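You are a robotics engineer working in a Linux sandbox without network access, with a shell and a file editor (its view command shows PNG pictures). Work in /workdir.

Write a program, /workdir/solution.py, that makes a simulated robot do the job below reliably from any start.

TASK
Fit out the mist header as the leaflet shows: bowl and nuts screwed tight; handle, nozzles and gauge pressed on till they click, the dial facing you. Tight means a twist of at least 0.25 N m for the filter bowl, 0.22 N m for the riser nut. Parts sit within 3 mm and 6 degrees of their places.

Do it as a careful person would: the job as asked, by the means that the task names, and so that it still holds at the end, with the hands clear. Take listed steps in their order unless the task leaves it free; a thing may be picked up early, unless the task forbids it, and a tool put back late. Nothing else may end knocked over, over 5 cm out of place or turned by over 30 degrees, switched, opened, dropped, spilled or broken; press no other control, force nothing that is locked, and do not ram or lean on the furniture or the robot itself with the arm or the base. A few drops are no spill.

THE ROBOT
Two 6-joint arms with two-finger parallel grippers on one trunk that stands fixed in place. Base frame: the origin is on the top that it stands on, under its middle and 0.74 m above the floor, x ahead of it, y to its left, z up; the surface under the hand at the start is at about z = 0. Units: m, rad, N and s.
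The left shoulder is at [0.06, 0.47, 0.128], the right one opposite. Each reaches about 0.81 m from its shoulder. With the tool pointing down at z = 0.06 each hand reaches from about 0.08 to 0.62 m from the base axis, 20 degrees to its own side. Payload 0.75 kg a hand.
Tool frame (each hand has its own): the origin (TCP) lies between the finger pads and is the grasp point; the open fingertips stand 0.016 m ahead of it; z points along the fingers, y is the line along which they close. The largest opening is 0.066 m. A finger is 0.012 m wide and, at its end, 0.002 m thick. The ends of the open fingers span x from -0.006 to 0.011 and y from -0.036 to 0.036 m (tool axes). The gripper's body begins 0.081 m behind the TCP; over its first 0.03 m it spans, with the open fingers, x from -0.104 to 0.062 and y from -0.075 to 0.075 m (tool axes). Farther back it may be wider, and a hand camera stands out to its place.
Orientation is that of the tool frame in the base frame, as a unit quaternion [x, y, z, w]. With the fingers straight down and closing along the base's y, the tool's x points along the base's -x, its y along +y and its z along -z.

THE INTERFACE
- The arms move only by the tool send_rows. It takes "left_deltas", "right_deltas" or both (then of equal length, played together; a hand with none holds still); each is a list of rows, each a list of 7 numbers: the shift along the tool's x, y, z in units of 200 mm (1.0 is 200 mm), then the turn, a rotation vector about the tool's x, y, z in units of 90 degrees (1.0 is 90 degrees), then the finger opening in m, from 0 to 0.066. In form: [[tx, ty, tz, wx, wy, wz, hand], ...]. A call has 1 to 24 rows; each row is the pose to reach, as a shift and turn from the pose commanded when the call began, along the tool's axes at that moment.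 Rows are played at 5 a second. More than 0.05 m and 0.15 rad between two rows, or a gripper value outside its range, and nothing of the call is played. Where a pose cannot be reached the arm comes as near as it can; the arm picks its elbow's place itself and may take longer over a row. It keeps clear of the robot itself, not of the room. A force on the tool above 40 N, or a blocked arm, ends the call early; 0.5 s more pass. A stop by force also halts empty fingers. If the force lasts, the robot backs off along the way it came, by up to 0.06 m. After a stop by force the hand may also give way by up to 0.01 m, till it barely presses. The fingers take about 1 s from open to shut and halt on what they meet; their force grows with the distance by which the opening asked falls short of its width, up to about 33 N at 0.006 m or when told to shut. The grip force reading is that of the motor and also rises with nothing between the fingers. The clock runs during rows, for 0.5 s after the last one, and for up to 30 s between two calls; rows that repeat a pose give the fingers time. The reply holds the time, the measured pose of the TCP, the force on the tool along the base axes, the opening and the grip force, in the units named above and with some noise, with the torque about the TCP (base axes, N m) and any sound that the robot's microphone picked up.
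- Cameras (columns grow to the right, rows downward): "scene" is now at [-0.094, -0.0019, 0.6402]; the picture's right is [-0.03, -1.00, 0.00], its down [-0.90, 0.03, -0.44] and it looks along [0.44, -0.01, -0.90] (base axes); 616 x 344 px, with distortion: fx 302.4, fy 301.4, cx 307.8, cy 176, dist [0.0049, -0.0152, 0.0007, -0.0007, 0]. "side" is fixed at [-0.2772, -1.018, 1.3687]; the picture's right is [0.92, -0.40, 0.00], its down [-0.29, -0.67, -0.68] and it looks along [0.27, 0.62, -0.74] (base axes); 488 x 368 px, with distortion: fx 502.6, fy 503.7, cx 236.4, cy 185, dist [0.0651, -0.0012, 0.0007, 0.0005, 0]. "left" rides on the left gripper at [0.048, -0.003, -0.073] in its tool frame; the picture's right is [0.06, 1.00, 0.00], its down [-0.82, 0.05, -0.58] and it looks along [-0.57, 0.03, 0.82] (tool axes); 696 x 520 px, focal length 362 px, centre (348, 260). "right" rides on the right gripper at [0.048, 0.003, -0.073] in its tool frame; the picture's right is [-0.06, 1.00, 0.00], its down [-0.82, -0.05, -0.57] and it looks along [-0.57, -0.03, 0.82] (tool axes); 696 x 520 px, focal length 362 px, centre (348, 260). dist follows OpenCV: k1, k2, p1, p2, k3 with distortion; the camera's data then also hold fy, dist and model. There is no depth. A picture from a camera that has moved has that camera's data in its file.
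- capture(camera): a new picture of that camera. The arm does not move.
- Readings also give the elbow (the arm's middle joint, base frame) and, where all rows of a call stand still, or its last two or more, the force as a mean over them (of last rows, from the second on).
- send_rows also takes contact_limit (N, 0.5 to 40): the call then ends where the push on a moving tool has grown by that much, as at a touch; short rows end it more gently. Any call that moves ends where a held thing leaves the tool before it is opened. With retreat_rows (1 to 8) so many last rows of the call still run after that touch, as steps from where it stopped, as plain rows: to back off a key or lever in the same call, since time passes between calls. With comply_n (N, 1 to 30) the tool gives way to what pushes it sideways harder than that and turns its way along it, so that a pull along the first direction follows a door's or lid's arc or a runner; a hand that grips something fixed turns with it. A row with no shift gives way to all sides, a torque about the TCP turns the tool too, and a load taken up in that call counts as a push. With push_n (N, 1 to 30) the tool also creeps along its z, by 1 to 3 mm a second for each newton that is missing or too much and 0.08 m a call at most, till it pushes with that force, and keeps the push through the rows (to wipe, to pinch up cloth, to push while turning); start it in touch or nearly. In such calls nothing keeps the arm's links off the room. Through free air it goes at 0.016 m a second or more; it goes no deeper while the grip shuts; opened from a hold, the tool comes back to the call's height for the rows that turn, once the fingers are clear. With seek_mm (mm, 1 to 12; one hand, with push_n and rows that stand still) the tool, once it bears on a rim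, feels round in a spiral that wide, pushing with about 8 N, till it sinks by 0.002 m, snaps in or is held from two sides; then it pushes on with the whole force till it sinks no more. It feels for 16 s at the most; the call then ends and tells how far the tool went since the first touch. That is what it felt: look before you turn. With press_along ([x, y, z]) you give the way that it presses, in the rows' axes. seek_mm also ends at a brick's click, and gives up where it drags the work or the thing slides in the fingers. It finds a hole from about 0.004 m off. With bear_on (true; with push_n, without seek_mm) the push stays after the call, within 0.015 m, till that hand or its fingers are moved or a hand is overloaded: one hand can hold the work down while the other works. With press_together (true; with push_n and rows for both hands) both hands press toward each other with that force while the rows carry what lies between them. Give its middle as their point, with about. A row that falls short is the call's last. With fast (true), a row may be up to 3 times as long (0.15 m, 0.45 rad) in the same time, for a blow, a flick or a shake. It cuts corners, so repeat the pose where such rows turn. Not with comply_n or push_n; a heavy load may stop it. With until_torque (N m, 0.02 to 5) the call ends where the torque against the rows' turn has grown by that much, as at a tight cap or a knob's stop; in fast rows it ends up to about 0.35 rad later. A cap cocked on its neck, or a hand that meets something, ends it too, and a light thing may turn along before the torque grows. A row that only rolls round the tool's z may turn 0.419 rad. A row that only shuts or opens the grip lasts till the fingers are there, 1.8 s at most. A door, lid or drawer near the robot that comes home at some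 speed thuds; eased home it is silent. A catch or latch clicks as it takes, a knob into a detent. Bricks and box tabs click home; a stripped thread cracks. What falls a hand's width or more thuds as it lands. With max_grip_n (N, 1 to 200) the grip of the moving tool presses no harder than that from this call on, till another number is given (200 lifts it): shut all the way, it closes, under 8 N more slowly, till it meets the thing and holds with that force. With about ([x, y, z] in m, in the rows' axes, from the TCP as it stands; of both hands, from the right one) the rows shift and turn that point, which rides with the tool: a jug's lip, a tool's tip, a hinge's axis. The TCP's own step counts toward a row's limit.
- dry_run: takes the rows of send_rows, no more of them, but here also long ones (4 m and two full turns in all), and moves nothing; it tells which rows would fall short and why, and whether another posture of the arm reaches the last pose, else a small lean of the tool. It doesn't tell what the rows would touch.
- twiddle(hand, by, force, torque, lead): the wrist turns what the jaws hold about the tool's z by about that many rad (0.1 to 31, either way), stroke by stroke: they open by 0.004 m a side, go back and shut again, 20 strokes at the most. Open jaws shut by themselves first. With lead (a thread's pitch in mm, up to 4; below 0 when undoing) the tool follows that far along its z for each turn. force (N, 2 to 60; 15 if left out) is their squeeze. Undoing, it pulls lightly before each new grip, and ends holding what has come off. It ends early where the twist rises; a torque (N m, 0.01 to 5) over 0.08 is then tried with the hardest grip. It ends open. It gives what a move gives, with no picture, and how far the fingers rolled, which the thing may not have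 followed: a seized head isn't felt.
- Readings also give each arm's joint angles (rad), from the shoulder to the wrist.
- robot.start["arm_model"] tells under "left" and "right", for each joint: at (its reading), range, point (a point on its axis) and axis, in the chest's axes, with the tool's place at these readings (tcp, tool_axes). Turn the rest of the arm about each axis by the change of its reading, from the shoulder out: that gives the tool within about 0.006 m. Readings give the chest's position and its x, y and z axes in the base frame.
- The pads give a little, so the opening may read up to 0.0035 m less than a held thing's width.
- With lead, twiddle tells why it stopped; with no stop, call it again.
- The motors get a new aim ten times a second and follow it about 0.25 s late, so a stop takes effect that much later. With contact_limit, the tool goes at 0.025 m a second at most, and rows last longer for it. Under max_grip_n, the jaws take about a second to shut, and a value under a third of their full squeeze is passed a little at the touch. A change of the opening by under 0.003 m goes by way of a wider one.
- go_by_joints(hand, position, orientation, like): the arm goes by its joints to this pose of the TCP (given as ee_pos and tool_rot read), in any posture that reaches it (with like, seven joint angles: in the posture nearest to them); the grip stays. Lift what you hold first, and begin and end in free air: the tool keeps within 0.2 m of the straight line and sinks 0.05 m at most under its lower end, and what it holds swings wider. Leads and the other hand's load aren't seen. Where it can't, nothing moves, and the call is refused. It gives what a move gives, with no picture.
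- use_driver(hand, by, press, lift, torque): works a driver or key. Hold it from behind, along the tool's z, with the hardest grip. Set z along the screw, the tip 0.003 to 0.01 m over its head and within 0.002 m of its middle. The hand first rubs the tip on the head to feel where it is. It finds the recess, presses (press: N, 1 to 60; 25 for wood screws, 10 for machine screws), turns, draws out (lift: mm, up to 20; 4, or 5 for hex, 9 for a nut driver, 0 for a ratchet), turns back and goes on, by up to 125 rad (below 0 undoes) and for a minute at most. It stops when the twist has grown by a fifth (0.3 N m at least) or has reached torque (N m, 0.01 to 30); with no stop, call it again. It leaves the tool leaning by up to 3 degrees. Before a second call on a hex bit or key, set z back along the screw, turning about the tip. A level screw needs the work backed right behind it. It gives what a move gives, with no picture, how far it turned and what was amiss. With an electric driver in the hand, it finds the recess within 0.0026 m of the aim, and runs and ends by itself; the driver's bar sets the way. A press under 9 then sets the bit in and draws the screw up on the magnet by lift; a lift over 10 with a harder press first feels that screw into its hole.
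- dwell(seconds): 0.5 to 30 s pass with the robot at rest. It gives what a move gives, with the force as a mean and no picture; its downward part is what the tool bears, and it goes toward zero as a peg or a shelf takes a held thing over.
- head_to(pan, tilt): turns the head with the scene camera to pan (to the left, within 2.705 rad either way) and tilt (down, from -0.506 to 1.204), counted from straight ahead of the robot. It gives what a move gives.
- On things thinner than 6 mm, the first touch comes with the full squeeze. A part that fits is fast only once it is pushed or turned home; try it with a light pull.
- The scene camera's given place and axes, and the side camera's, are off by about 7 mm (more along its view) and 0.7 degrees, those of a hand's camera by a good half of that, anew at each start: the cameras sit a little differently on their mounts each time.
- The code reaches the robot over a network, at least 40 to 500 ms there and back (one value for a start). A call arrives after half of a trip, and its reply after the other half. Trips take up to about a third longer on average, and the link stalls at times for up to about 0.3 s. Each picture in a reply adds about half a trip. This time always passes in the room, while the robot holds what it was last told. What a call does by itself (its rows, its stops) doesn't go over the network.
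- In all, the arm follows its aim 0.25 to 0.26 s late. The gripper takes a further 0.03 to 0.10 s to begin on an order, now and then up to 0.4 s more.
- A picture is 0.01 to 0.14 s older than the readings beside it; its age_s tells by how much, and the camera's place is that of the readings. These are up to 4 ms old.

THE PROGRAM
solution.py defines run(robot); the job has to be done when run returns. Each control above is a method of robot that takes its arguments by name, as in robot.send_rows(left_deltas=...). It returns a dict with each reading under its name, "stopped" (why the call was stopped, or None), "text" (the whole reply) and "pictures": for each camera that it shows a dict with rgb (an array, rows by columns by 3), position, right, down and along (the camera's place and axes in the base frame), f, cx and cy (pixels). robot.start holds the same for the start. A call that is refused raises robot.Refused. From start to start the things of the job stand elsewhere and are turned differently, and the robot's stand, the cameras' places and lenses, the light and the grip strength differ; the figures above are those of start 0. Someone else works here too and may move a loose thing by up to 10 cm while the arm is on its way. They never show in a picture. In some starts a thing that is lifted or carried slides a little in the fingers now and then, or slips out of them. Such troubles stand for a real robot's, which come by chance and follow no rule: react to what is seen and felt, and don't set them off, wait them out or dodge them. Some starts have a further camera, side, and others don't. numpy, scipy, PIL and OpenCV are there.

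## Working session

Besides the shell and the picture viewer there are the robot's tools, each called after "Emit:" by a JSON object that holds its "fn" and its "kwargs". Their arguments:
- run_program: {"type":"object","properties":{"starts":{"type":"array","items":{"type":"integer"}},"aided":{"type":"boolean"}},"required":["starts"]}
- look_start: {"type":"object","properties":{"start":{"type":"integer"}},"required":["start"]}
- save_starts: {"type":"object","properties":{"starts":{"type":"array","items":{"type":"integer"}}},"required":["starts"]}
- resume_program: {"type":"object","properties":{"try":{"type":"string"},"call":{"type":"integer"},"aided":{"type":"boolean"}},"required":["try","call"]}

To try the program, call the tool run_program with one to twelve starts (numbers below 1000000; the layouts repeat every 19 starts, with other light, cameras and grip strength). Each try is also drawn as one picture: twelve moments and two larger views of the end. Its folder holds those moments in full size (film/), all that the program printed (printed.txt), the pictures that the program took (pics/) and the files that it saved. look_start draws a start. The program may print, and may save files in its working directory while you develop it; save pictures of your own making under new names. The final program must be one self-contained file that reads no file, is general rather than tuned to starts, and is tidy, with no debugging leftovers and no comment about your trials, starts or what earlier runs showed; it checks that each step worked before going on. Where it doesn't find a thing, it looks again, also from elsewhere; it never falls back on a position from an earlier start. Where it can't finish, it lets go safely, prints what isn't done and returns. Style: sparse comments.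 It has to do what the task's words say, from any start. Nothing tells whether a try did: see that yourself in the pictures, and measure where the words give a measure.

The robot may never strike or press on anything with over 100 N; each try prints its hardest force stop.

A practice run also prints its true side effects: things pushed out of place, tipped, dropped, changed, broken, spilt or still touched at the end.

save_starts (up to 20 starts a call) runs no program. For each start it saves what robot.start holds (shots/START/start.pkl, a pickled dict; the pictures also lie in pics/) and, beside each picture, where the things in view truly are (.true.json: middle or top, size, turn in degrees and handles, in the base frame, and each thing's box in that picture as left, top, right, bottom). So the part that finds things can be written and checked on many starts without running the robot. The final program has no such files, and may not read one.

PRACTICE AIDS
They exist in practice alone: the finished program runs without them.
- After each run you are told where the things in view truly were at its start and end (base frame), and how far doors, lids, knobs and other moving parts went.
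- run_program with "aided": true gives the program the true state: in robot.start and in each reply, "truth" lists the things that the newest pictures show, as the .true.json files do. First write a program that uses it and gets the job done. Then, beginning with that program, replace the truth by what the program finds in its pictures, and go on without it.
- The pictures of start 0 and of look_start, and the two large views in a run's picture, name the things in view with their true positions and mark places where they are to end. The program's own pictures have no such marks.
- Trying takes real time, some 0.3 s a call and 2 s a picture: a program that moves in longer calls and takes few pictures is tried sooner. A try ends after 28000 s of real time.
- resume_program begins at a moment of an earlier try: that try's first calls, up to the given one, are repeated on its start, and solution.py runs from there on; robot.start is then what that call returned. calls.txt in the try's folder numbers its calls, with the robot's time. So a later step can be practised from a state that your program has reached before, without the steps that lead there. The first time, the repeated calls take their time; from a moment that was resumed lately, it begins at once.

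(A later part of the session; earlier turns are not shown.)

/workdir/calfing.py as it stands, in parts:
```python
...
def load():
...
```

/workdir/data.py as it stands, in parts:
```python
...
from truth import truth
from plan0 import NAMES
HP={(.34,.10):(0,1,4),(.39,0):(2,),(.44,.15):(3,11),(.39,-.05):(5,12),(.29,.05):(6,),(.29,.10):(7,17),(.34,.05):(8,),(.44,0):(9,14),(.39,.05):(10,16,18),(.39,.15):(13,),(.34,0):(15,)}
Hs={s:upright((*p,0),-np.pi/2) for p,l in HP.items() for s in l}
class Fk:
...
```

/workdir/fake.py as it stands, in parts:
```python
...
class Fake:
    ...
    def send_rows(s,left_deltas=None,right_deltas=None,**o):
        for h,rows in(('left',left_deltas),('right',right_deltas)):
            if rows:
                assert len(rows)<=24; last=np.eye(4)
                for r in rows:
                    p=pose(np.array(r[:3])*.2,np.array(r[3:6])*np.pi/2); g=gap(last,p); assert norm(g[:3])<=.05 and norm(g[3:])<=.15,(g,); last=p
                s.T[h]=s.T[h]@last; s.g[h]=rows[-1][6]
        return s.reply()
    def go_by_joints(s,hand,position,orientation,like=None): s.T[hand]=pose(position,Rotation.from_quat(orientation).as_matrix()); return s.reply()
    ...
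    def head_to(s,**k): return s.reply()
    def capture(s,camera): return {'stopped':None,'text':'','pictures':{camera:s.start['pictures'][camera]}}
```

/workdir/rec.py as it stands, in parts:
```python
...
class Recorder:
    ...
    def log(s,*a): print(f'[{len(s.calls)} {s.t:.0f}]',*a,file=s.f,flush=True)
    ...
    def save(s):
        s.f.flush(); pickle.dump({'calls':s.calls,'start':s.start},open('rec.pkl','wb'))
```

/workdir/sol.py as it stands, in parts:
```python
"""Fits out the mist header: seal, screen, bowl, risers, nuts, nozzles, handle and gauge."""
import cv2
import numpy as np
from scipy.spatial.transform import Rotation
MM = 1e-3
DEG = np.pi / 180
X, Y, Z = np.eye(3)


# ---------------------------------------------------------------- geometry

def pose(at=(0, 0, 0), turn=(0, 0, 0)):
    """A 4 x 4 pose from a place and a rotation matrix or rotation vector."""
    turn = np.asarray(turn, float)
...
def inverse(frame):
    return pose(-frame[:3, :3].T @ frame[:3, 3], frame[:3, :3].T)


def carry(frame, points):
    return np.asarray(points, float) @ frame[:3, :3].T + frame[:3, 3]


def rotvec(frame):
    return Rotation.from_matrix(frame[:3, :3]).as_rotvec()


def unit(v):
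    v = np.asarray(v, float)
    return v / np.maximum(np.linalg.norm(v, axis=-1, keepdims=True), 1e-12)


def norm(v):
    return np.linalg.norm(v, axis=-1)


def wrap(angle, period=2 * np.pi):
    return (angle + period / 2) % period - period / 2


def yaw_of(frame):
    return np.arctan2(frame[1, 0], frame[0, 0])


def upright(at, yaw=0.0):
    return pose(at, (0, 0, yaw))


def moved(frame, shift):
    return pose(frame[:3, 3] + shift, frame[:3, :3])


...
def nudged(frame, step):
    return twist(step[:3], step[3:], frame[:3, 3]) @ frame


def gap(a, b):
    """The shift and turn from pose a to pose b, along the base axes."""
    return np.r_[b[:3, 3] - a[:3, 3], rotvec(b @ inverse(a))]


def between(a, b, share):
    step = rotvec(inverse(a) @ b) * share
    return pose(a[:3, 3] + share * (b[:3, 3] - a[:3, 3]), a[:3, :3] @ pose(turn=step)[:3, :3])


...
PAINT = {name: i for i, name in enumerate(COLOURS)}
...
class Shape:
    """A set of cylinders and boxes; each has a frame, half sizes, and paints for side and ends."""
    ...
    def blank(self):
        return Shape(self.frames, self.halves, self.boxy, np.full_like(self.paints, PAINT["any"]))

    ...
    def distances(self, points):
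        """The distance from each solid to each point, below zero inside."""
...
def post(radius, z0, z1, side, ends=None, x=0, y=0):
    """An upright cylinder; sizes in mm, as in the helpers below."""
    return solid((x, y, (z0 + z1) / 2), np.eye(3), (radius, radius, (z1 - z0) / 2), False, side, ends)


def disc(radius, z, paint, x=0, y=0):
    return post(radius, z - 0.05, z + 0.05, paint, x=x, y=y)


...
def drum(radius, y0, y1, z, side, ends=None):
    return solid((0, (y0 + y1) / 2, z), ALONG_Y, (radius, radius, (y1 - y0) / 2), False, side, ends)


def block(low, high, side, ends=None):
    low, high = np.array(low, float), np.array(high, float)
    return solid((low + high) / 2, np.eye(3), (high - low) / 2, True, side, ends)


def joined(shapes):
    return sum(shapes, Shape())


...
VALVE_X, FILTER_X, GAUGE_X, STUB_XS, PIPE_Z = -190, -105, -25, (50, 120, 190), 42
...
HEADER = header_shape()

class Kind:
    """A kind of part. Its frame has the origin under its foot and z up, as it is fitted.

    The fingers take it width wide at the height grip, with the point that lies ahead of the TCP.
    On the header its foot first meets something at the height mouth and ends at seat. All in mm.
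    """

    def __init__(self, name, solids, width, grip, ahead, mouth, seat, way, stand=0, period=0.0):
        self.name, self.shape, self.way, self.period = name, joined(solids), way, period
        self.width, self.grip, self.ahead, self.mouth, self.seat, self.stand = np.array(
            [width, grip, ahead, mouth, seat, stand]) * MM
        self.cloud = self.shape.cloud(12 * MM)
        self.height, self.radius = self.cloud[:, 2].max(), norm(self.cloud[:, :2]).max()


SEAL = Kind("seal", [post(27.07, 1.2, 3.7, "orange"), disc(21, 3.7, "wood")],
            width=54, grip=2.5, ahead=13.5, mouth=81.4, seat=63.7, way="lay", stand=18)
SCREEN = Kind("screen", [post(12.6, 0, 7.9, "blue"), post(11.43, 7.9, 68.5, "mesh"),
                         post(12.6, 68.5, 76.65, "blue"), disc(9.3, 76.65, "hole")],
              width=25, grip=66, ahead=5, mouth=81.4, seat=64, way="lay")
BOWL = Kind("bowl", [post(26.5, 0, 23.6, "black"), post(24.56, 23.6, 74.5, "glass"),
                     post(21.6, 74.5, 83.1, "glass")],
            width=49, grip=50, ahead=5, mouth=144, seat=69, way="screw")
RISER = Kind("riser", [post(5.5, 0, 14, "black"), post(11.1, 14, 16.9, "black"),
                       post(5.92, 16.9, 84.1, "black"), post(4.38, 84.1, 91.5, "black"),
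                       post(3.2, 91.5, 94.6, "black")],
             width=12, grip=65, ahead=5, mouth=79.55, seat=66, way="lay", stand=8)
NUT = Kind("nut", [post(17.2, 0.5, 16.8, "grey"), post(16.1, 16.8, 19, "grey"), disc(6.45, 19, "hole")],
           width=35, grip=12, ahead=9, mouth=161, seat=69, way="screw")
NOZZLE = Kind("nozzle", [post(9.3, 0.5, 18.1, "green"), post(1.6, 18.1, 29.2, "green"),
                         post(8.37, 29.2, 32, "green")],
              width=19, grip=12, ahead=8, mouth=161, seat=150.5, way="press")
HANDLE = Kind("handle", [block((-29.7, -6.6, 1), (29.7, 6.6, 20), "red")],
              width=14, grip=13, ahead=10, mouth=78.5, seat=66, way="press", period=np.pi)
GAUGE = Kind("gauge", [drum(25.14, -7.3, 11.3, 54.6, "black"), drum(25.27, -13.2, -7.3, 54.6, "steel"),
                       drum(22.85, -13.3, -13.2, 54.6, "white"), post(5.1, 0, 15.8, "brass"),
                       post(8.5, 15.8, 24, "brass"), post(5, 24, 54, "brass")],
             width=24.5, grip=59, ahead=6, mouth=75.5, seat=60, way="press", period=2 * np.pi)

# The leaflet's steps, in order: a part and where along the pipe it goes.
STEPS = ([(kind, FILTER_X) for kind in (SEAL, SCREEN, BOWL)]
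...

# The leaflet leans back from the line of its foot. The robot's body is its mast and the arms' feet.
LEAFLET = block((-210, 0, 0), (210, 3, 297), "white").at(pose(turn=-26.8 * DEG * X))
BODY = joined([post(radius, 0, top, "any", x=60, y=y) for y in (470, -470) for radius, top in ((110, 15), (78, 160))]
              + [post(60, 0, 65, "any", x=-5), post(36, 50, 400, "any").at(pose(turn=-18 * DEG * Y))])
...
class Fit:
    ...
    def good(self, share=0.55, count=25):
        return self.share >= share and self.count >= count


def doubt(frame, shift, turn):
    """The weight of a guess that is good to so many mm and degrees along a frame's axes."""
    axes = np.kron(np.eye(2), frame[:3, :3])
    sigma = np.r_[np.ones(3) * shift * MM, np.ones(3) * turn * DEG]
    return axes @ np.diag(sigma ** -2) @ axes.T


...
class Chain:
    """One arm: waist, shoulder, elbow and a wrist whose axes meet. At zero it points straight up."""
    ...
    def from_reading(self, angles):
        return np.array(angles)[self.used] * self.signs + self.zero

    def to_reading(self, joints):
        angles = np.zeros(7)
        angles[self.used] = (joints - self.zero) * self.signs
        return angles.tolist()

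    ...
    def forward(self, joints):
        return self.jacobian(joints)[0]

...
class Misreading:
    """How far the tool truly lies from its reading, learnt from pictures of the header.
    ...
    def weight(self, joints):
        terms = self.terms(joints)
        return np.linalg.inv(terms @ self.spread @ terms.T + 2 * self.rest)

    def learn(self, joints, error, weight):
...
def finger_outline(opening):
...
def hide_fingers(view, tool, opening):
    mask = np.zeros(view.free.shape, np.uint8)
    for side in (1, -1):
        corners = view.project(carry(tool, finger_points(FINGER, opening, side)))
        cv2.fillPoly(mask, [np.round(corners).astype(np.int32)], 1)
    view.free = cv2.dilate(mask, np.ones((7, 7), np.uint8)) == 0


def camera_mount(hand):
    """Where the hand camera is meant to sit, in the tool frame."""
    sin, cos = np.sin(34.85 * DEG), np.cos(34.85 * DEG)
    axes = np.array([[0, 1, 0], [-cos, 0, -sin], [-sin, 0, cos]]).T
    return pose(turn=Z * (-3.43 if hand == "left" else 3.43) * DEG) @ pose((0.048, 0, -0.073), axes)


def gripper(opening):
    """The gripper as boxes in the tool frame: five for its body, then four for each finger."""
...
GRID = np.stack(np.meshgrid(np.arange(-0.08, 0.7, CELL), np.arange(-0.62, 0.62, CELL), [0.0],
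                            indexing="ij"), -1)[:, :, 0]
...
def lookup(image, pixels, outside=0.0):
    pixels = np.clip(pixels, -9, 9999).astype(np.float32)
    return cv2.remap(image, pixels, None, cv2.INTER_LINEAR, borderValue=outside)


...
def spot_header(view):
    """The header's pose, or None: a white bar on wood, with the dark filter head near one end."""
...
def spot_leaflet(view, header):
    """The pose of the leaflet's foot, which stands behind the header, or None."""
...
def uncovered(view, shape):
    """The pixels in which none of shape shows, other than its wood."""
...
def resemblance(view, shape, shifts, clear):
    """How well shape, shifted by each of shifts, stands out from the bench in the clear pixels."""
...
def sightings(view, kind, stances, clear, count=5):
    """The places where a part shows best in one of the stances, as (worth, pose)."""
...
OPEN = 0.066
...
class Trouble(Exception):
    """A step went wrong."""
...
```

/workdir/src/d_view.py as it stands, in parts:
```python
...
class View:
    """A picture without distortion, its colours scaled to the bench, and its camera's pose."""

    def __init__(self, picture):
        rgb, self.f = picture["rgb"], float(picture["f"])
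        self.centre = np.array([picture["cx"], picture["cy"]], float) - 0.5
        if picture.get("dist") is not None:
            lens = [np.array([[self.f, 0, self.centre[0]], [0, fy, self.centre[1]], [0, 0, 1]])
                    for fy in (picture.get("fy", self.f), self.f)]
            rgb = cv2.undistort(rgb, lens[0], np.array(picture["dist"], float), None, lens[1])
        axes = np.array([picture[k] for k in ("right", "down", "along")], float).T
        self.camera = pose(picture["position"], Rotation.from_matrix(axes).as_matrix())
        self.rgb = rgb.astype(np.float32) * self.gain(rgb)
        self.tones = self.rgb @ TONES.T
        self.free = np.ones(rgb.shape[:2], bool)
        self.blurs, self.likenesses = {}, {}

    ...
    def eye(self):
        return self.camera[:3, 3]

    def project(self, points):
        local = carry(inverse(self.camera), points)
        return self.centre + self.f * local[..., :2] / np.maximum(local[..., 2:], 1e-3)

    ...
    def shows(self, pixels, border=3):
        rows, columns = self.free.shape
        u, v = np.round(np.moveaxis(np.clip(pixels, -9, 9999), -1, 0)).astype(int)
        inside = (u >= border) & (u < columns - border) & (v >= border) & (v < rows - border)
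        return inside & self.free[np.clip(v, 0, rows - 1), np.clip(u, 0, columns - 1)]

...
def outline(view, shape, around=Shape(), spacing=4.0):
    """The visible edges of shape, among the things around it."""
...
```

```bash
cd /workdir && python3 - <<'E'
s=open('src/c_parts.py').read()
a=s.index('class Kind:'); b=s.index("# The leaflet's steps")
s=s[:a]+'''class Kind:
    """A kind of part. Its frame has the origin under its foot and z up, as it is fitted.

    The fingers take it width wide at the height grip, with the point that lies ahead of the TCP.
    It waits with its foot at the height stand. On the header its foot comes to the first edge at
    the height mouth, and slides freely till it is travel short of its seat. All in mm.
    """

    def __init__(self, name, solids, width, grip, ahead, mouth, seat, travel=0, stand=0,
                 clicks=False, tight=0.0, period=0.0):
        self.name, self.shape = name, joined(solids)
        self.clicks, self.tight, self.period = clicks, tight, period
        self.width, self.grip, self.ahead, self.mouth, self.seat, self.travel, self.stand = np.array(
            [width, grip, ahead, mouth, seat, travel, stand]) * MM
        self.cloud = self.shape.cloud(12 * MM)
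        self.height, self.radius = self.cloud[:, 2].max(), norm(self.cloud[:, :2]).max()
        self.opening = min(self.width + 16 * MM, OPEN)
        self.clearing = self.height - self.grip - self.ahead + 24 * MM
        self.entry = self.mouth - self.seat


SEAL = Kind("seal", [post(27.07, 1.2, 3.7, "orange"), disc(21, 3.7, "wood")],
            width=54, grip=2.5, ahead=13.5, mouth=81.4, seat=63.7, travel=2, stand=18)
SCREEN = Kind("screen", [post(12.6, 0, 7.9, "blue"), post(11.43, 7.9, 68.5, "mesh"),
                         post(12.6, 68.5, 76.65, "blue"), disc(9.3, 76.65, "hole")],
              width=25, grip=66, ahead=5, mouth=81.4, seat=64)
BOWL = Kind("bowl", [post(26.5, 0, 23.6, "black"), post(24.56, 23.6, 74.5, "glass"),
                     post(21.6, 74.5, 83.1, "glass")],
            width=49, grip=50, ahead=5, mouth=142, seat=69, travel=10, tight=0.25)
RISER = Kind("riser", [post(5.5, 0, 14, "black"), post(11.1, 14, 16.9, "black"),
                       post(5.92, 16.9, 84.1, "black"), post(4.38, 84.1, 91.5, "black"),
                       post(3.2, 91.5, 94.6, "black")],
             width=12, grip=72, ahead=5, mouth=79.55, seat=66, stand=8)
NUT = Kind("nut", [post(17.2, 0.5, 16.8, "grey"), post(16.1, 16.8, 19, "grey"), disc(6.45, 19, "hole")],
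           width=35, grip=12, ahead=9, mouth=161, seat=69, travel=7.5, tight=0.22)
NOZZLE = Kind("nozzle", [post(9.3, 0.5, 18.1, "green"), post(1.6, 18.1, 29.2, "green"),
                         post(8.37, 29.2, 32, "green")],
              width=19, grip=12, ahead=8, mouth=161, seat=150.5, travel=7, clicks=True)
HANDLE = Kind("handle", [block((-29.7, -6.6, 1), (29.7, 6.6, 20), "red")],
              width=14, grip=13, ahead=10, mouth=78.5, seat=66, travel=6, clicks=True, period=np.pi)
GAUGE = Kind("gauge", [drum(25.14, -7.3, 11.3, 54.6, "black"), drum(25.27, -13.2, -7.3, 54.6, "steel"),
                       drum(22.85, -13.3, -13.2, 54.6, "white"), post(5.1, 0, 15.8, "brass"),
                       post(8.5, 15.8, 24, "brass"), post(5, 24, 54, "brass")],
             width=24.5, grip=59, ahead=6, mouth=75.5, seat=60, travel=7, clicks=True, period=2 * np.pi)

'''+s[b:]
a=s.index("# The leaflet's steps"); b=s.index("# The leaflet leans")
s=s[:a]+'''# The leaflet's steps, in order: a kind of part and where along the pipe they go.
STEPS = {SEAL: [FILTER_X], SCREEN: [FILTER_X], BOWL: [FILTER_X], RISER: STUB_XS, NUT: STUB_XS,
         NOZZLE: STUB_XS, HANDLE: [VALVE_X], GAUGE: [GAUGE_X]}

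'''+s[b:]
open('src/c_parts.py','w').write(s)
s=open('src/a_geom.py').read()
s=s.replace("X, Y, Z = np.eye(3)\n","X, Y, Z = np.eye(3)\nOPEN = 0.066\n\n\nclass Trouble(Exception):\n    \"\"\"A step went wrong.\"\"\"\n").replace("import cv2\n","from functools import lru_cache\nfrom itertools import permutations\n\nimport cv2\n")
s+='''def cheapest(options, default=(np.inf, None)):
    return min(options, key=lambda option: option[0], default=default)


'''
open('src/a_geom.py','w').write(s)
E
cat > src/i_arm.py <<'E'
# ---------------------------------------------------------------- moving an arm

def dead_band(joints):
    """A joint stays put while its aim leads it by its sag, give or take its friction."""
    upper, fore = np.sin(joints[1]), np.sin(joints[1] + joints[2])
    sag = np.array([0, -16.6 * upper - 10.8 * fore, -9.7 * fore, 0, -1, 0])
    return sag * 1e-3, (np.array([4, 3, 4, 1.5, 1.5, 3]) + 0.5 * np.abs(sag)) * 1e-3


def pulled_in(chain, tool, reach):
    """The pose, shifted level toward the shoulder till the wrist is within reach of it."""
    wrist = chain.wrist(tool)
    excess = norm(wrist[:2]) - np.sqrt(max(reach ** 2 - wrist[2] ** 2, 0.02))
    return moved(tool, -max(excess, 0) * unit(wrist * (1, 1, 0)))


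class Arm:
    """Moves a hand to true poses, and keeps track of the aim that the motors have.

    load is the thing in the fingers, and held its pose in the tool frame.
    """

    def __init__(self, robot, hand):
        self.robot, self.hand, self.side = robot, hand, 1 if hand == "left" else -1
        self.chain = Chain(robot.start["arm_model"][hand], robot.start["chest position"])
        self.misreading = Misreading(self.chain)
        self.mount = camera_mount(hand)
        self.opening, self.load, self.held = OPEN, None, None
        self.read(robot.start)

    def read(self, reply):
        """Takes in a reply; the aim is then only a guess, unless the caller knows it."""
        joints = self.chain.from_reading(reply[self.hand + "_joint angles"])
        tool, jacobian = self.chain.jacobian(joints)
        slope, miss = jacobian[:3], reply[self.hand + "_ee_pos"] - tool[:3, 3]
        self.joints = joints + slope.T @ np.linalg.solve(slope @ slope.T + 0.05 * np.eye(3), miss)
        self.gap, self.force, self.torque = (
            np.array(reply[self.hand + key]) for key in ("_finger_gap", "_force", "_ft_torque"))
        self.aim, self.sure = self.joints, False
        return reply

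    def true_pose(self, joints):
        return nudged(self.chain.forward(joints), self.misreading.error(joints))

    @property
    def tool(self):
        return self.true_pose(self.joints)

    @property
    def shape(self):
        """The arm's links and its gripper, with some to spare."""
        lean = pose(self.chain.shoulder, Z * self.joints[0]) @ pose(turn=Y * self.joints[1])
        fore = lean @ pose(Z * self.chain.upper, Y * self.joints[2])
        return (block((-75, -45, 0), (45, 45, 340), "any").at(lean) + post(42, -30, 320, "any").at(fore)
                + gripper(self.gap).at(self.tool))

    def solve(self, tool, spare=0.0, rounds=3):
        """The joint readings at which the tool truly has this pose, or None."""
        joints = self.chain.solve(pulled_in(self.chain, tool, 0.595), -1e-3)
        for _ in range(rounds):
            if joints is not None:
                joints = self.chain.solve(nudged(tool, -self.misreading.error(joints)), spare)
        return joints

    def regain_aim(self):
        """After a stop the aim isn't known well; this sets it outright, to where the arm is."""
        if self.sure:
            return
        aim = np.clip(self.joints + dead_band(self.joints)[0], *self.chain.limits)
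        tool = self.chain.forward(aim)
        try:
            reply = self.read(self.robot.go_by_joints(
                hand=self.hand, position=tool[:3, 3].tolist(),
                orientation=Rotation.from_matrix(tool[:3, :3]).as_quat().tolist(),
                like=self.chain.to_reading(aim)))
        except self.robot.Refused:
            return
        if not reply["stopped"]:
            self.aim, self.sure = aim, True

    def send(self, aims, **options):
        start, sure = inverse(self.chain.forward(self.aim)), self.sure
        steps = [start @ self.chain.forward(aim) for aim in aims]
        rows = [[*(s[:3, 3] / 0.2).tolist(), *(rotvec(s) / (np.pi / 2)).tolist(), float(self.opening)]
                for s in steps]
        try:
            reply = self.read(self.robot.send_rows(**{self.hand + "_deltas": rows}, **options))
        except self.robot.Refused as refusal:
            self.sure = False
            raise Trouble(f"a move was refused ({refusal})") from None
        halted = reply["stopped"] or "out of reach" in reply["text"]
        if not halted:
            self.aim, self.sure = aims[-1], sure
        if self.load and self.gap < self.load.kind.width - 6 * MM:
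            name, self.load = self.load.kind.name, None
            raise Trouble(f"the {name} slipped out of the fingers")
        if halted and not (reply["stopped"] and "until_torque" in options):
            raise Trouble(reply["stopped"] or "the arm can't get there")
        return reply

    def play(self, path, **options):
        """Takes the joints along path, each led by its sag and friction; gives the last reply."""
        if any(joints is None for joints in path):
            raise Trouble("the place is out of reach")
        aims, joints = [], self.joints
        for goal in path:
            step = np.where(np.abs(goal - joints) > 1e-3, goal - joints, 0)
            joints = joints + step
            sag, friction = dead_band(joints)
            aims.append(joints + sag + np.sign(step) * friction)
        for i in range(0, len(aims), 24):
            reply = self.send(aims[i:i + 24], **options)
        return reply

    def straight(self, start, goal, step):
        """Joint angles along a line, with None where it is out of reach."""
        miss = gap(start, goal)
        count = int(max(norm(miss[:3]) / step, norm(miss[3:]) / 0.08)) + 1
        return [self.solve(between(start, goal, (i + 1) / count)) for i in range(count)]

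    def line(self, goal, step=6 * MM):
        return self.play(self.straight(self.tool, goal, step))

    def relax(self):
        self.play([self.joints])

    def fingers(self, opening):
        self.opening = opening
        self.send([self.aim])

    def look(self):
        view = View(self.robot.capture(camera=self.hand)["pictures"][self.hand])
        view.camera = self.tool @ self.mount
        hide_fingers(view, self.tool, self.gap)
        return view

    def find_mount(self, picture):
        """Finds how the camera sits from the open fingers in its picture."""
        view = View(picture)
        view.camera = camera_mount(self.hand)
        found = fit(view, finger_outline(self.gap).at, np.eye(4), doubt(np.eye(4), 4, 0.4),
                    about=view.eye, search=36, reaches=(10, 6, 4, 2.5, 2))
        if found.good(0.5):
            self.mount = inverse(found.frame) @ view.camera
        return found.good(0.5)

    def find_self(self, view, header, around):
        """Corrects the tool's pose, and the view's, by where the header shows among things around."""
        tool = self.tool
        held = self.load.kind.shape.at(tool @ self.held) if self.load else Shape()
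        found = fit(view, lambda frame: outline(view, HEADER.at(frame), around.at(frame @ inverse(header)) + held),
                    header, self.misreading.weight(self.joints), about=tool[:3, 3],
                    search=50, reaches=(12, 8, 6, 4, 2.5, 2, 2))
        if found.good(0.55, 100):
            error = gap(self.chain.forward(self.joints), header @ inverse(found.frame) @ tool)
            self.misreading.learn(self.joints, error, found.weight)
            view.camera = self.tool @ self.mount
        return found.good(0.55, 100)

    def find_load(self, view, around):
        """Finds how the load sits in the fingers: about as before, unless it has plainly slid."""
        kind, tool = self.load.kind, self.tool
        guess = tool @ self.held
        firm, slid = (
            fit(view, lambda frame: outline(view, kind.shape.at(frame), around, spacing=3), guess,
                doubt(tool, shift, turn), about=carry(guess, Z * kind.grip), search=search, reaches=reaches)
            for shift, turn, search, reaches in (((0.8, 0.3, 0.5), (0.4, 0.6, 0.3), 0, (4, 3, 2, 2)),
                                                 ((4, 0.5, 4), (1, 5, 0.5), 30, (12, 8, 6, 4, 3, 2, 2))))
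        found = slid if slid.count > 1.15 * firm.count + 5 else firm
        if found.good(0.4):
            self.held = inverse(tool) @ found.frame
        return found.good(0.4)


E
cat > src/j_bench.py <<'E'
# ---------------------------------------------------------------- what is on the bench

class Thing:
    """A part; its place is known to about unsure mm."""

    def __init__(self, kind, frame, unsure=2.0):
        self.kind, self.frame, self.unsure = kind, frame, unsure

    @property
    def shape(self):
        return self.kind.shape.at(self.frame)

    @property
    def cloud(self):
        return carry(self.frame, self.kind.cloud)


class Bench:
    """The header, the parts that are loose or fitted, and the stands that parts wait on."""

    def __init__(self, header, leaflet):
        self.header = header
        self.fixtures = HEADER.at(header) + (BODY + LEAFLET.at(leaflet)).blank()
        self.fixed = self.fixtures.cloud(16 * MM)
        self.loose, self.fitted, self.stands = [], [], {}

    def shapes(self, without=None):
        return joined(thing.shape for thing in self.loose + self.fitted if thing is not without)

    def cloud(self, without=None):
        stands = [cloud for kind, cloud in self.stands.items() if not without or kind is not without.kind]
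        return np.vstack([self.fixed, *stands]
                         + [thing.cloud for thing in self.loose + self.fitted if thing is not without])

    def seat(self, kind, x):
        return self.header @ pose((x * MM, 0, kind.seat))

    def missing(self, kind):
        return len(STEPS[kind]) - sum(thing.kind is kind for thing in self.loose + self.fitted)

    def match(self, view, thing, far, rise=0.3, lean=0.2):
        """Fits a thing that is up to about far mm off, rise mm in height and lean degrees."""
        kind, guess = thing.kind, thing.frame
        around = self.fixtures + self.shapes(thing)
        stand = post(30, -8, 14, "wood") if kind is RISER and guess[2, 3] < 0.02 else Shape()
        scale = view.f * MM / norm(guess[:3, 3] - view.eye)
        return fit(view, lambda frame: outline(view, kind.shape.at(frame), around + stand.at(frame), 2 + (scale > 1)),
                   guess, doubt(upright(guess[:3, 3]), (far, far, rise), (lean, lean, 20 if kind.period else 0.01)),
                   search=int(min(1.5 * far * scale, 40)), reaches=(8, 5, 3, 2, 2) if scale > 1 else (4, 3, 2, 2))

    def clear_pixels(self, view, without=None):
        return uncovered(view, self.fixtures + self.shapes(without))

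    def check(self, view, thing, rise=0.3):
        """Updates a loose thing from a view, and forgets it where it is plainly gone."""
        clear = self.clear_pixels(view, thing)
        pixels = view.project(thing.cloud[None])
        if lookup(view.free.astype(np.float32), pixels).mean() < 0.5:
            return False
        found = self.match(view, thing, max(thing.unsure, 6), rise)
        likeness = resemblance(view, thing.kind.shape.at(found.frame), np.zeros((1, 3)), clear)[0]
        hidden = lookup(clear, pixels).mean() < 0.8
        if found.good(0.45, 15) and (hidden or likeness * found.share > 0.22):
            unsure = 20 * norm(found.frame[:3, 3] - view.eye) + view.unsure
            if unsure < thing.unsure + 3 or norm(gap(thing.frame, found.frame)[:3]) > 2 * unsure * MM:
                thing.frame, thing.unsure = levelled(thing.frame, found.frame), unsure
            return True
        if not hidden and likeness * found.share < 0.12:
            self.loose.remove(thing)
        return False

    def search(self, view, without=()):
        """Adds the missing parts that show in a view, the plainest first."""
        clear, options = self.clear_pixels(view), []
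        for kind in STEPS:
            if self.missing(kind) > (kind in without):
                for _, frame in sightings(view, kind, stances(kind), clear):
                    found = self.match(view, Thing(kind, frame), 4)
                    options.append((found.share, Thing(kind, levelled(frame, found.frame), 10 + view.unsure)))
        while options:
            options = [(share, thing) for share, thing in options if self.missing(thing.kind) > (thing.kind in without)
                       and all(norm(thing.frame[:2, 3] - other.frame[:2, 3]) > 0.8 * (thing.kind.radius + other.kind.radius)
                               for other in self.loose)]
            worth = [share * resemblance(view, thing.shape, np.zeros((1, 3)), clear)[0] for share, thing in options]
            if max(worth, default=0) < 0.27:
                break
            self.loose.append(options.pop(np.argmax(worth))[1])
            clear = self.clear_pixels(view)
        self.note_stands(view)

    def update(self, view):
        for thing in list(self.loose):
            if norm(thing.frame[:3, 3] - view.eye) < 0.42 or view.unsure:
                self.check(view, thing)
        self.search(view)

    def note_stands(self, view):
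        """The seal waits on a rest, the risers in a block that has a spare hole at its long end."""
        seals, risers = ([thing.frame[:3, 3] * (1, 1, 0) for thing in self.loose
                          if thing.kind is kind and abs(thing.frame[2, 3] - kind.stand) < 4 * MM]
                         for kind in (SEAL, RISER))
        if seals:
            self.stands[SEAL] = post(48, 0, 16, "wood").cloud(12 * MM) + seals[0]
        if len(risers) == 3 and RISER not in self.stands:
            middle = np.mean(risers, 0)
            way = unit(max(risers, key=lambda at: norm(at - middle)) - middle)
            holes = view.project(middle + 22 * MM * Z + np.array([[way], [-way]]) * np.linspace(0.108, 0.122, 9)[:, None])
            way = way * (1, -1)[lookup(view.likeness(PAINT["wood"]), holes, 1.0).min(1).argmin()]
            self.stands[RISER] = block((-70, -30, 0), (140, 30, 22), "wood").at(
                upright(middle, np.arctan2(way[1], way[0]))).cloud(12 * MM)


def stances(kind):
    """The poses, about the origin, in which a part may be found."""
    yaws = np.arange(0, kind.period, np.pi / 4) if kind.period else [0]
    return [upright(Z * kind.stand, yaw) for yaw in yaws]


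def levelled(before, after):
    """The pose after, but leaning just as before did."""
    return pose(after[:3, 3], (pose(turn=Z * gap(before, after)[5]) @ before)[:3, :3])


E
rm src/j_plan.py; cat > src/k_plan.py <<'E'
# ---------------------------------------------------------------- planning

DOWN = np.diag([-1.0, 1.0, -1.0])
PAD_X = 2 * MM
TILTS = np.array([0, 7, -7, 14, -14, 21, -21, 28, -28]) * DEG
RELAY_COST = 3.0


def grasp(kind, yaw, tilt):
    """The tool's pose in a part's frame; with tilt above zero the camera's side is the lower."""
    return (upright(Z * kind.grip, yaw) @ pose(turn=-Y * tilt) @ pose(turn=DOWN)
            @ pose((-PAD_X, 0, -kind.ahead)))


def twins(frame, period):
    """The poses in which a part looks the same."""
    return [frame @ pose(turn=Z * yaw) for yaw in np.arange(0, 6.28, period or 15 * DEG)]


def room(body, tool, cloud):
    """How far each solid of body, carried by the tool, keeps from the cloud and the bench."""
    near = carry(inverse(tool), cloud[norm(cloud - carry(tool, -0.08 * Z)) < 0.19])
    frames = tool @ body.frames
    above = frames[:, 2, 3] - (np.abs(frames[:, 2, :3]) * body.halves).sum(1) + 4 * MM
    return np.minimum(body.distances(near).min(1, initial=0.1), above)


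def crowding(rooms):
    """The cost of passing things that closely; the gripper's body wants more room than its fingers."""
    scale = np.where(np.arange(len(rooms)) < 5, 7 * MM, 3 * MM)
    return np.exp(-np.maximum(rooms, -0.01) / scale).max() * 5 + 20 * (rooms.min() < 0)


def strain(arm, tools):
    """The cost of the postures for these poses; infinite if one is out of reach."""
    cost = 0.0
    for tool in tools:
        joints = arm.solve(tool, 0.1, rounds=1)
        if joints is None:
            return np.inf
        cost = max(cost, (np.exp(-(joints[2] - 0.25) / 0.15) + np.exp(-(joints[4] - 0.3) / 0.2)
                          + np.exp((joints[2] - 2.6) / 0.1) + 0.1 * (joints[5] / 2) ** 2))
    return cost


def beside(cloud, kind, seat):
    """The cloud without what a part sits on or over."""
    local = carry(inverse(seat), cloud)
    return cloud[(norm(local[:, :2]) > 0.03) | (local[:, 2] > kind.height)]


class Move:
    """One carry: the arm takes the thing, seen as frame, with hold and brings it to goal."""

    def __init__(self, arm, thing, frame, hold, goal, x):
        self.arm, self.thing, self.frame, self.hold, self.goal, self.x = arm, thing, frame, hold, goal, x


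class Planner:
    """Chooses parts, arms and grasps, and shuns tool poses that have given trouble."""

    def __init__(self, bench, arms):
        self.bench, self.arms, self.shunned = bench, arms, []

    def best_twin(self, arm, kind, frames, hold, rise, cloud, facing=0.0):
        """The cheapest of frames to hold a part at, and up to rise above: (cost, frame)."""
        body, options = gripper(kind.opening), []
        for frame in frames:
            tool = frame @ hold
            misses = [gap(tool, other) for hand, other in self.shunned if hand is arm]
            cost = sum(3 * np.exp(-(norm(miss[:3]) / 0.04) ** 2 - (norm(miss[3:]) / 0.6) ** 2) for miss in misses)
            options.append((cost + facing * (1 + tool[0, 0]) + strain(arm, [tool, moved(tool, rise * Z)]), frame))
        best = (np.inf, None)
        for cost, frame in sorted(options, key=lambda option: option[0]):
            if cost >= best[0]:
                break
            cost += max(crowding(room(body, moved(frame @ hold, up * Z), cloud)) for up in (0, rise / 2, rise))
            best = cheapest([best, (cost, frame)])
        return best

    def next_move(self, kind, xs):
        """The next carry toward filling the places xs: straight there, or to a spot on the way."""
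        bench, things = self.bench, [thing for thing in self.bench.loose if thing.kind is kind]
        holds = [(0.5 * (tilt / (14 * DEG)) ** 2, grasp(kind, yaw, tilt))
                 for tilt in TILTS for yaw in ((0, np.pi) if kind.period else (0,))]

        @lru_cache(None)
        def taking(thing, arm, i):
            return self.best_twin(arm, kind, twins(thing.frame, kind.period), holds[i][1],
                                  kind.clearing, bench.cloud(thing))

        @lru_cache(None)
        def fitting(x, arm, i):
            seat = bench.seat(kind, x)
            return self.best_twin(arm, kind, twins(seat, kind.period), holds[i][1],
                                  max(kind.entry + 12 * MM, kind.clearing), beside(bench.cloud(), kind, seat), 0.2)

        def best_hold(*ends):
            best = (np.inf, None)
            for i, (lean, _) in enumerate(holds):
                for arm in self.arms:
                    cost = lean
                    for end, where in ends:
                        cost += end(where, arm, i)[0] if cost < best[0] else 0
                    best = cheapest([best, (cost, (arm, i))])
            return best

        @lru_cache(None)
        def cost(thing, x):
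            direct = best_hold((taking, thing), (fitting, x))[0]
            if direct < RELAY_COST:
                return direct, False
            return min((direct, False), (best_hold((taking, thing))[0] + best_hold((fitting, x))[0] + RELAY_COST, True))

        pairings = [list(zip(things, order)) for order in permutations(xs, min(len(things), len(xs)))]
        pairs = min(pairings, key=lambda pairs: sum(min(cost(*pair)[0], 100) for pair in pairs))
        thing, x = min(pairs, key=lambda pair: cost(*pair))
        if cost(thing, x)[0] > 25:
            raise Trouble(f"there is no room to handle the {kind.name}")
        if cost(thing, x)[1]:
            arm, i = best_hold((taking, thing))[1]
            spot = self.free_spot(kind, arm, holds[i][1], best_hold((fitting, x))[1][0], thing)
            return Move(arm, thing, taking(thing, arm, i)[1], holds[i][1], spot, None)
        arm, i = best_hold((taking, thing), (fitting, x))[1]
        return Move(arm, thing, taking(thing, arm, i)[1], holds[i][1], fitting(x, arm, i)[1], x)

    def free_spot(self, kind, arm, hold, taker, thing=None):
        """A pose on the open bench where arm can set a part down and taker can take it well."""
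        cloud, options = self.bench.cloud(thing), []
        for at in GRID[35:130:6, 55:260:6].reshape(-1, 3):
            tool = upright(at) @ grasp(kind, 0, 0)
            far = max(norm(hand.chain.wrist(tool)) for hand in (arm, taker))
            free = norm(cloud[:, :2] - at[:2]).min() - kind.radius
            if far < 0.6 and free > 12 * MM:
                options.append((np.exp((far - 0.57) / 0.02) + 3 * np.exp(-free / 0.02), upright(at)))
        best = (np.inf, None)
        for cost, spot in sorted(options, key=lambda option: option[0])[:8]:
            for frame in twins(spot, 30 * DEG) if kind.period else [spot]:
                frames = [frame] if kind.period else twins(frame, 0)
                put, goal = self.best_twin(arm, kind, frames, hold, kind.clearing, cloud)
                take = min(self.best_twin(taker, kind, frames, grasp(kind, yaw, 0), kind.clearing, cloud)[0]
                           for yaw in ((0, np.pi) if kind.period else (0,)))
                best = cheapest([best, (cost + put + take, goal)])
        if best[0] > 25:
            raise Trouble(f"there is no free spot for the {kind.name}")
        return best[1]

    def stroke(self, arm, kind, seat, tilt):
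        """The tilt and the range of yaws about seat in which the hand can turn a part farthest."""
        body, cloud = gripper(kind.width + 10 * MM), beside(self.bench.cloud(), kind, seat)

        def free(yaw, lean):
            tools = [moved(seat, up * Z) @ grasp(kind, yaw, lean) for up in (-2 * MM, kind.travel)]
            joints = [arm.solve(tool, 0.08, rounds=2) for tool in tools]
            if any(angles is None for angles in joints) or room(body, tools[0], cloud).min() < 1.5 * MM:
                return None
            return joints[0][5]

        best = (0.0, (tilt, 0.0, 0.0))
        for lean in np.linspace(tilt, 0, int(round(abs(tilt) / (3.5 * DEG))) + 1):
            if free(0, lean) is None:
                break
            ends = []
            for step in (-0.1, 0.1):
                yaw, roll = 0.0, free(0, lean)
                while (ahead := free(yaw + step, lean)) is not None and abs(ahead - roll) < 1:
                    yaw, roll = yaw + step, ahead
                ends.append(yaw)
            best = cheapest([best, (ends[0] - ends[1], (lean, *ends))])
        return best[1]


def sweep(chain, start, goal):
    """Joint angles from start to goal, in steps that one row may take."""
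    path = start + np.linspace(0, 1, 9)[:, None] * (goal - start)
    tools = [chain.forward(joints) for joints in path]
    steps = np.array([gap(a, b) for a, b in zip(tools, tools[1:])])
    count = int(8 * max(norm(steps[:, :3]).max() / 0.03, norm(steps[:, 3:]).max() / 0.11)) + 1
    return list(start + np.linspace(0, 1, count + 1)[1:, None] * (goal - start))


def route(arm, goal, cloud):
    """A path to goal that goes up, over and down, well clear of things."""
    start, body = arm.tool, gripper(max(arm.opening, arm.gap))
    if arm.load:
        body += arm.load.kind.shape.at(arm.held)

    def over(end, height, reach):
        rise = height - end[2, 3]
        return pulled_in(arm.chain, moved(end, Z * rise), max(
            reach, norm(arm.chain.wrist(end)) - 0.3 * rise - 0.585 + reach))

    best, lowest = (np.inf, None), max(start[2, 3], goal[2, 3])
    for reach in (0.585, 0.5, 0.4):
        for height in np.arange(lowest, max(lowest + 0.01, 0.33), 0.03):
            if best[0] < 0.01 * (height - lowest) / (10 * MM) + 0.3:
                break
            top = over(goal, height, reach)
            up = arm.straight(start, over(start, height, reach), 20 * MM)
            down = [arm.solve(top)] + arm.straight(top, goal, 15 * MM)
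            if any(joints is None for joints in up + down):
                continue
            across, down = sweep(arm.chain, up[-1], down[0]), down[1:]
            cost = 0.01 * (len(up) + len(across) + len(down))
            for joints in across + up + down:
                if cost < best[0]:
                    tool = arm.true_pose(joints)
                    away = min(norm(tool[:3, 3] - end[:3, 3]) for end in (start, goal))
                    spare = room(body, tool, cloud).min()
                    cost += np.exp(-max(spare, -0.01) / min(1 * MM + 0.1 * away, 8 * MM)) * min(away / 0.02, 1) * 4
            best = cheapest([best, (cost, up + across + down)])
    if best[1] is None:
        raise Trouble("there is no way there")
    return best[1]


E
cat > src/l_job.py <<'E'
# ---------------------------------------------------------------- the job

THREAD = 6 * np.pi


class Job:
    def __init__(self, robot):
        self.robot, self.arms = robot, [Arm(robot, hand) for hand in ("left", "right")]
        self.bench = self.planner = self.busy = None
        self.todo = {kind: list(xs) for kind, xs in STEPS.items()}

    # ---- getting about

    def travel(self, arm, goal):
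        if self.busy not in (None, arm):
            self.park(self.busy)
        self.busy = arm
        arm.regain_aim()
        arm.play(route(arm, goal, self.bench.cloud() if self.bench else np.zeros((0, 3))))

    def park(self, arm):
        self.travel(arm, pose((0.2, 0.52 * arm.side, 0.3), DOWN))
        self.busy = None

    def rise(self, arm, height):
        """Lifts the tool straight, as far as it reaches."""
        path = arm.straight(arm.tool, moved(arm.tool, height * Z), 8 * MM)
        path = [joints for joints in path if joints is not None]
        if path:
            arm.play(path)

    # ---- looking

    def scene_view(self, pan, tilt=1.05):
        self.robot.head_to(pan=pan, tilt=tilt)
        view = View(self.robot.capture(camera="scene")["pictures"]["scene"], unsure=8)
        view.free = uncovered(view, joined(arm.shape for arm in self.arms)) > 0
        return view

    def find_header(self):
        for pan, tilt in ((0, 1.05), (0.25, 0.95), (-0.25, 1.15)):
            view = self.scene_view(pan, tilt)
            header = spot_header(view)
            leaflet = None if header is None else spot_leaflet(view, header)
            if leaflet is not None:
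                self.bench = Bench(header, leaflet)
                self.planner = Planner(self.bench, self.arms)
                return self.bench.search(view)
        raise Trouble("the header and its leaflet weren't found")

    def look_down(self, arm, at, yaw):
        self.travel(arm, pulled_in(arm.chain, upright(at, yaw) @ pose(turn=DOWN), 0.57))
        return arm.look()

    def calibrate(self, arm):
        """Learns how the arm misreads, from views of the header in several postures."""
        mounted, found = arm.find_mount(self.robot.start["pictures"][arm.hand]), 0
        if not mounted and not arm.find_mount(self.robot.capture(camera=arm.hand)["pictures"][arm.hand]):
            raise Trouble(f"the {arm.hand} fingers weren't found in their camera")
        for x, yaw, z in ((60, 0, 0.2), (150, -50, 0.17), (150, 35, 0.16), (100, -20, 0.22), (200, 0, 0.2)):
            view = self.look_down(arm, carry(self.bench.header, (-x * arm.side * MM, -0.02, z)), yaw * arm.side * DEG)
            if arm.find_self(view, self.bench.header, self.bench.shapes()):
                found += 1
                self.bench.update(view)
            if found == 3:
                return
        raise Trouble(f"the {arm.hand} hand's camera didn't find the header")

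    def survey(self, kinds):
        """Looks from more and more places till no part of these kinds is missing."""
        def views():
            if self.busy:
                self.park(self.busy)
            for pan in (0, 0.5, -0.5):
                yield self.scene_view(pan)
            for x, y in ((0.42, 0.18), (0.12, 0.15), (0.42, 0.42), (0.25, 0.05)):
                for arm in self.arms:
                    yield self.look_down(arm, (x, y * arm.side, 0.25), np.pi * (x < 0.2) * 0.6 * -arm.side)

        looks = views()
        while any(self.bench.missing(kind) > 0 for kind in kinds) and (view := next(looks, None)):
            self.bench.update(view)

    def look_at_work(self, arm):
        """Finds the tool by the header and the load in the fingers; gives how far the load moved."""
        before, view = arm.tool @ arm.held, arm.look()
        found = arm.find_self(view, self.bench.header, self.bench.shapes())
        if not arm.find_load(view, self.bench.fixtures + self.bench.shapes()):
            raise Trouble(f"the {arm.load.kind.name} isn't in the fingers as it should be")
        return norm(gap(before, arm.tool @ arm.held)[:3]) if found else np.inf

    # ---- handling a part

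    def take(self, move):
        arm, thing, bench = move.arm, move.thing, self.bench
        kind, thing.frame, arm.opening = thing.kind, move.frame, thing.kind.opening
        tool = thing.frame @ move.hold
        self.travel(arm, pulled_in(arm.chain, moved(tool, Z * max(0.13 - tool[2, 3], 0.06)), 0.59))
        bench.update(arm.look())
        if thing not in bench.loose or norm(gap(move.frame, thing.frame)[:3]) > 25 * MM:
            raise Trouble(f"the {kind.name} isn't where it was")
        for _ in range(3):
            before = thing.frame
            self.travel(arm, moved(before @ move.hold, kind.clearing * Z))
            if not bench.check(arm.look(), thing, rise=1.0):
                if thing in bench.loose:
                    bench.loose.remove(thing)
                raise Trouble(f"the {kind.name} isn't where it was")
            if norm(gap(before, thing.frame)[:2]) < 3 * MM:
                break
        tool = thing.frame @ move.hold
        if room(gripper(kind.opening), tool, bench.cloud(thing)).min() < -2 * MM:
            raise Trouble(f"there is no room to take the {kind.name} this way")
        arm.line(moved(tool, Z * (kind.clearing - 4 * MM)))
        arm.line(tool)
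        if norm(gap(arm.tool, tool)[:3]) > 3 * MM:
            raise Trouble(f"the fingers didn't get round the {kind.name}")
        arm.fingers(0.0)
        if not -4 * MM < arm.gap - kind.width < 2.5 * MM:
            raise Trouble(f"the fingers didn't get hold of the {kind.name}")
        held = inverse(arm.tool) @ thing.frame
        arm.load, arm.held = thing, moved(held, -carry(held, kind.grip * Z) * Y)
        bench.loose.remove(thing)
        self.rise(arm, 30 * MM)
        if not arm.find_load(arm.look(), bench.fixtures + bench.shapes()):
            raise Trouble(f"the {kind.name} isn't in the fingers as it should be")

    @staticmethod
    def height(arm, goal):
        return (arm.tool @ arm.held)[2, 3] - goal[2, 3]

    @staticmethod
    def carrying(arm, goal, up, aside=(0, 0)):
        """The tool's pose that has the load's foot so far above goal."""
        return moved(goal, (*aside, up)) @ inverse(arm.held)

    def let_go(self, arm, frame, among):
        thing = arm.load
        arm.relax()
        thing.frame, thing.unsure, arm.load = frame, 3.0, None
        among.append(thing)
        arm.fingers(thing.kind.opening)

    def set_down(self, arm, spot):
        """Stands the load on the bench."""
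        thing = arm.load
        self.travel(arm, self.carrying(arm, spot, 15 * MM))
        arm.find_load(arm.look(), self.bench.fixtures + self.bench.shapes())
        arm.line(self.carrying(arm, spot, 5 * MM))
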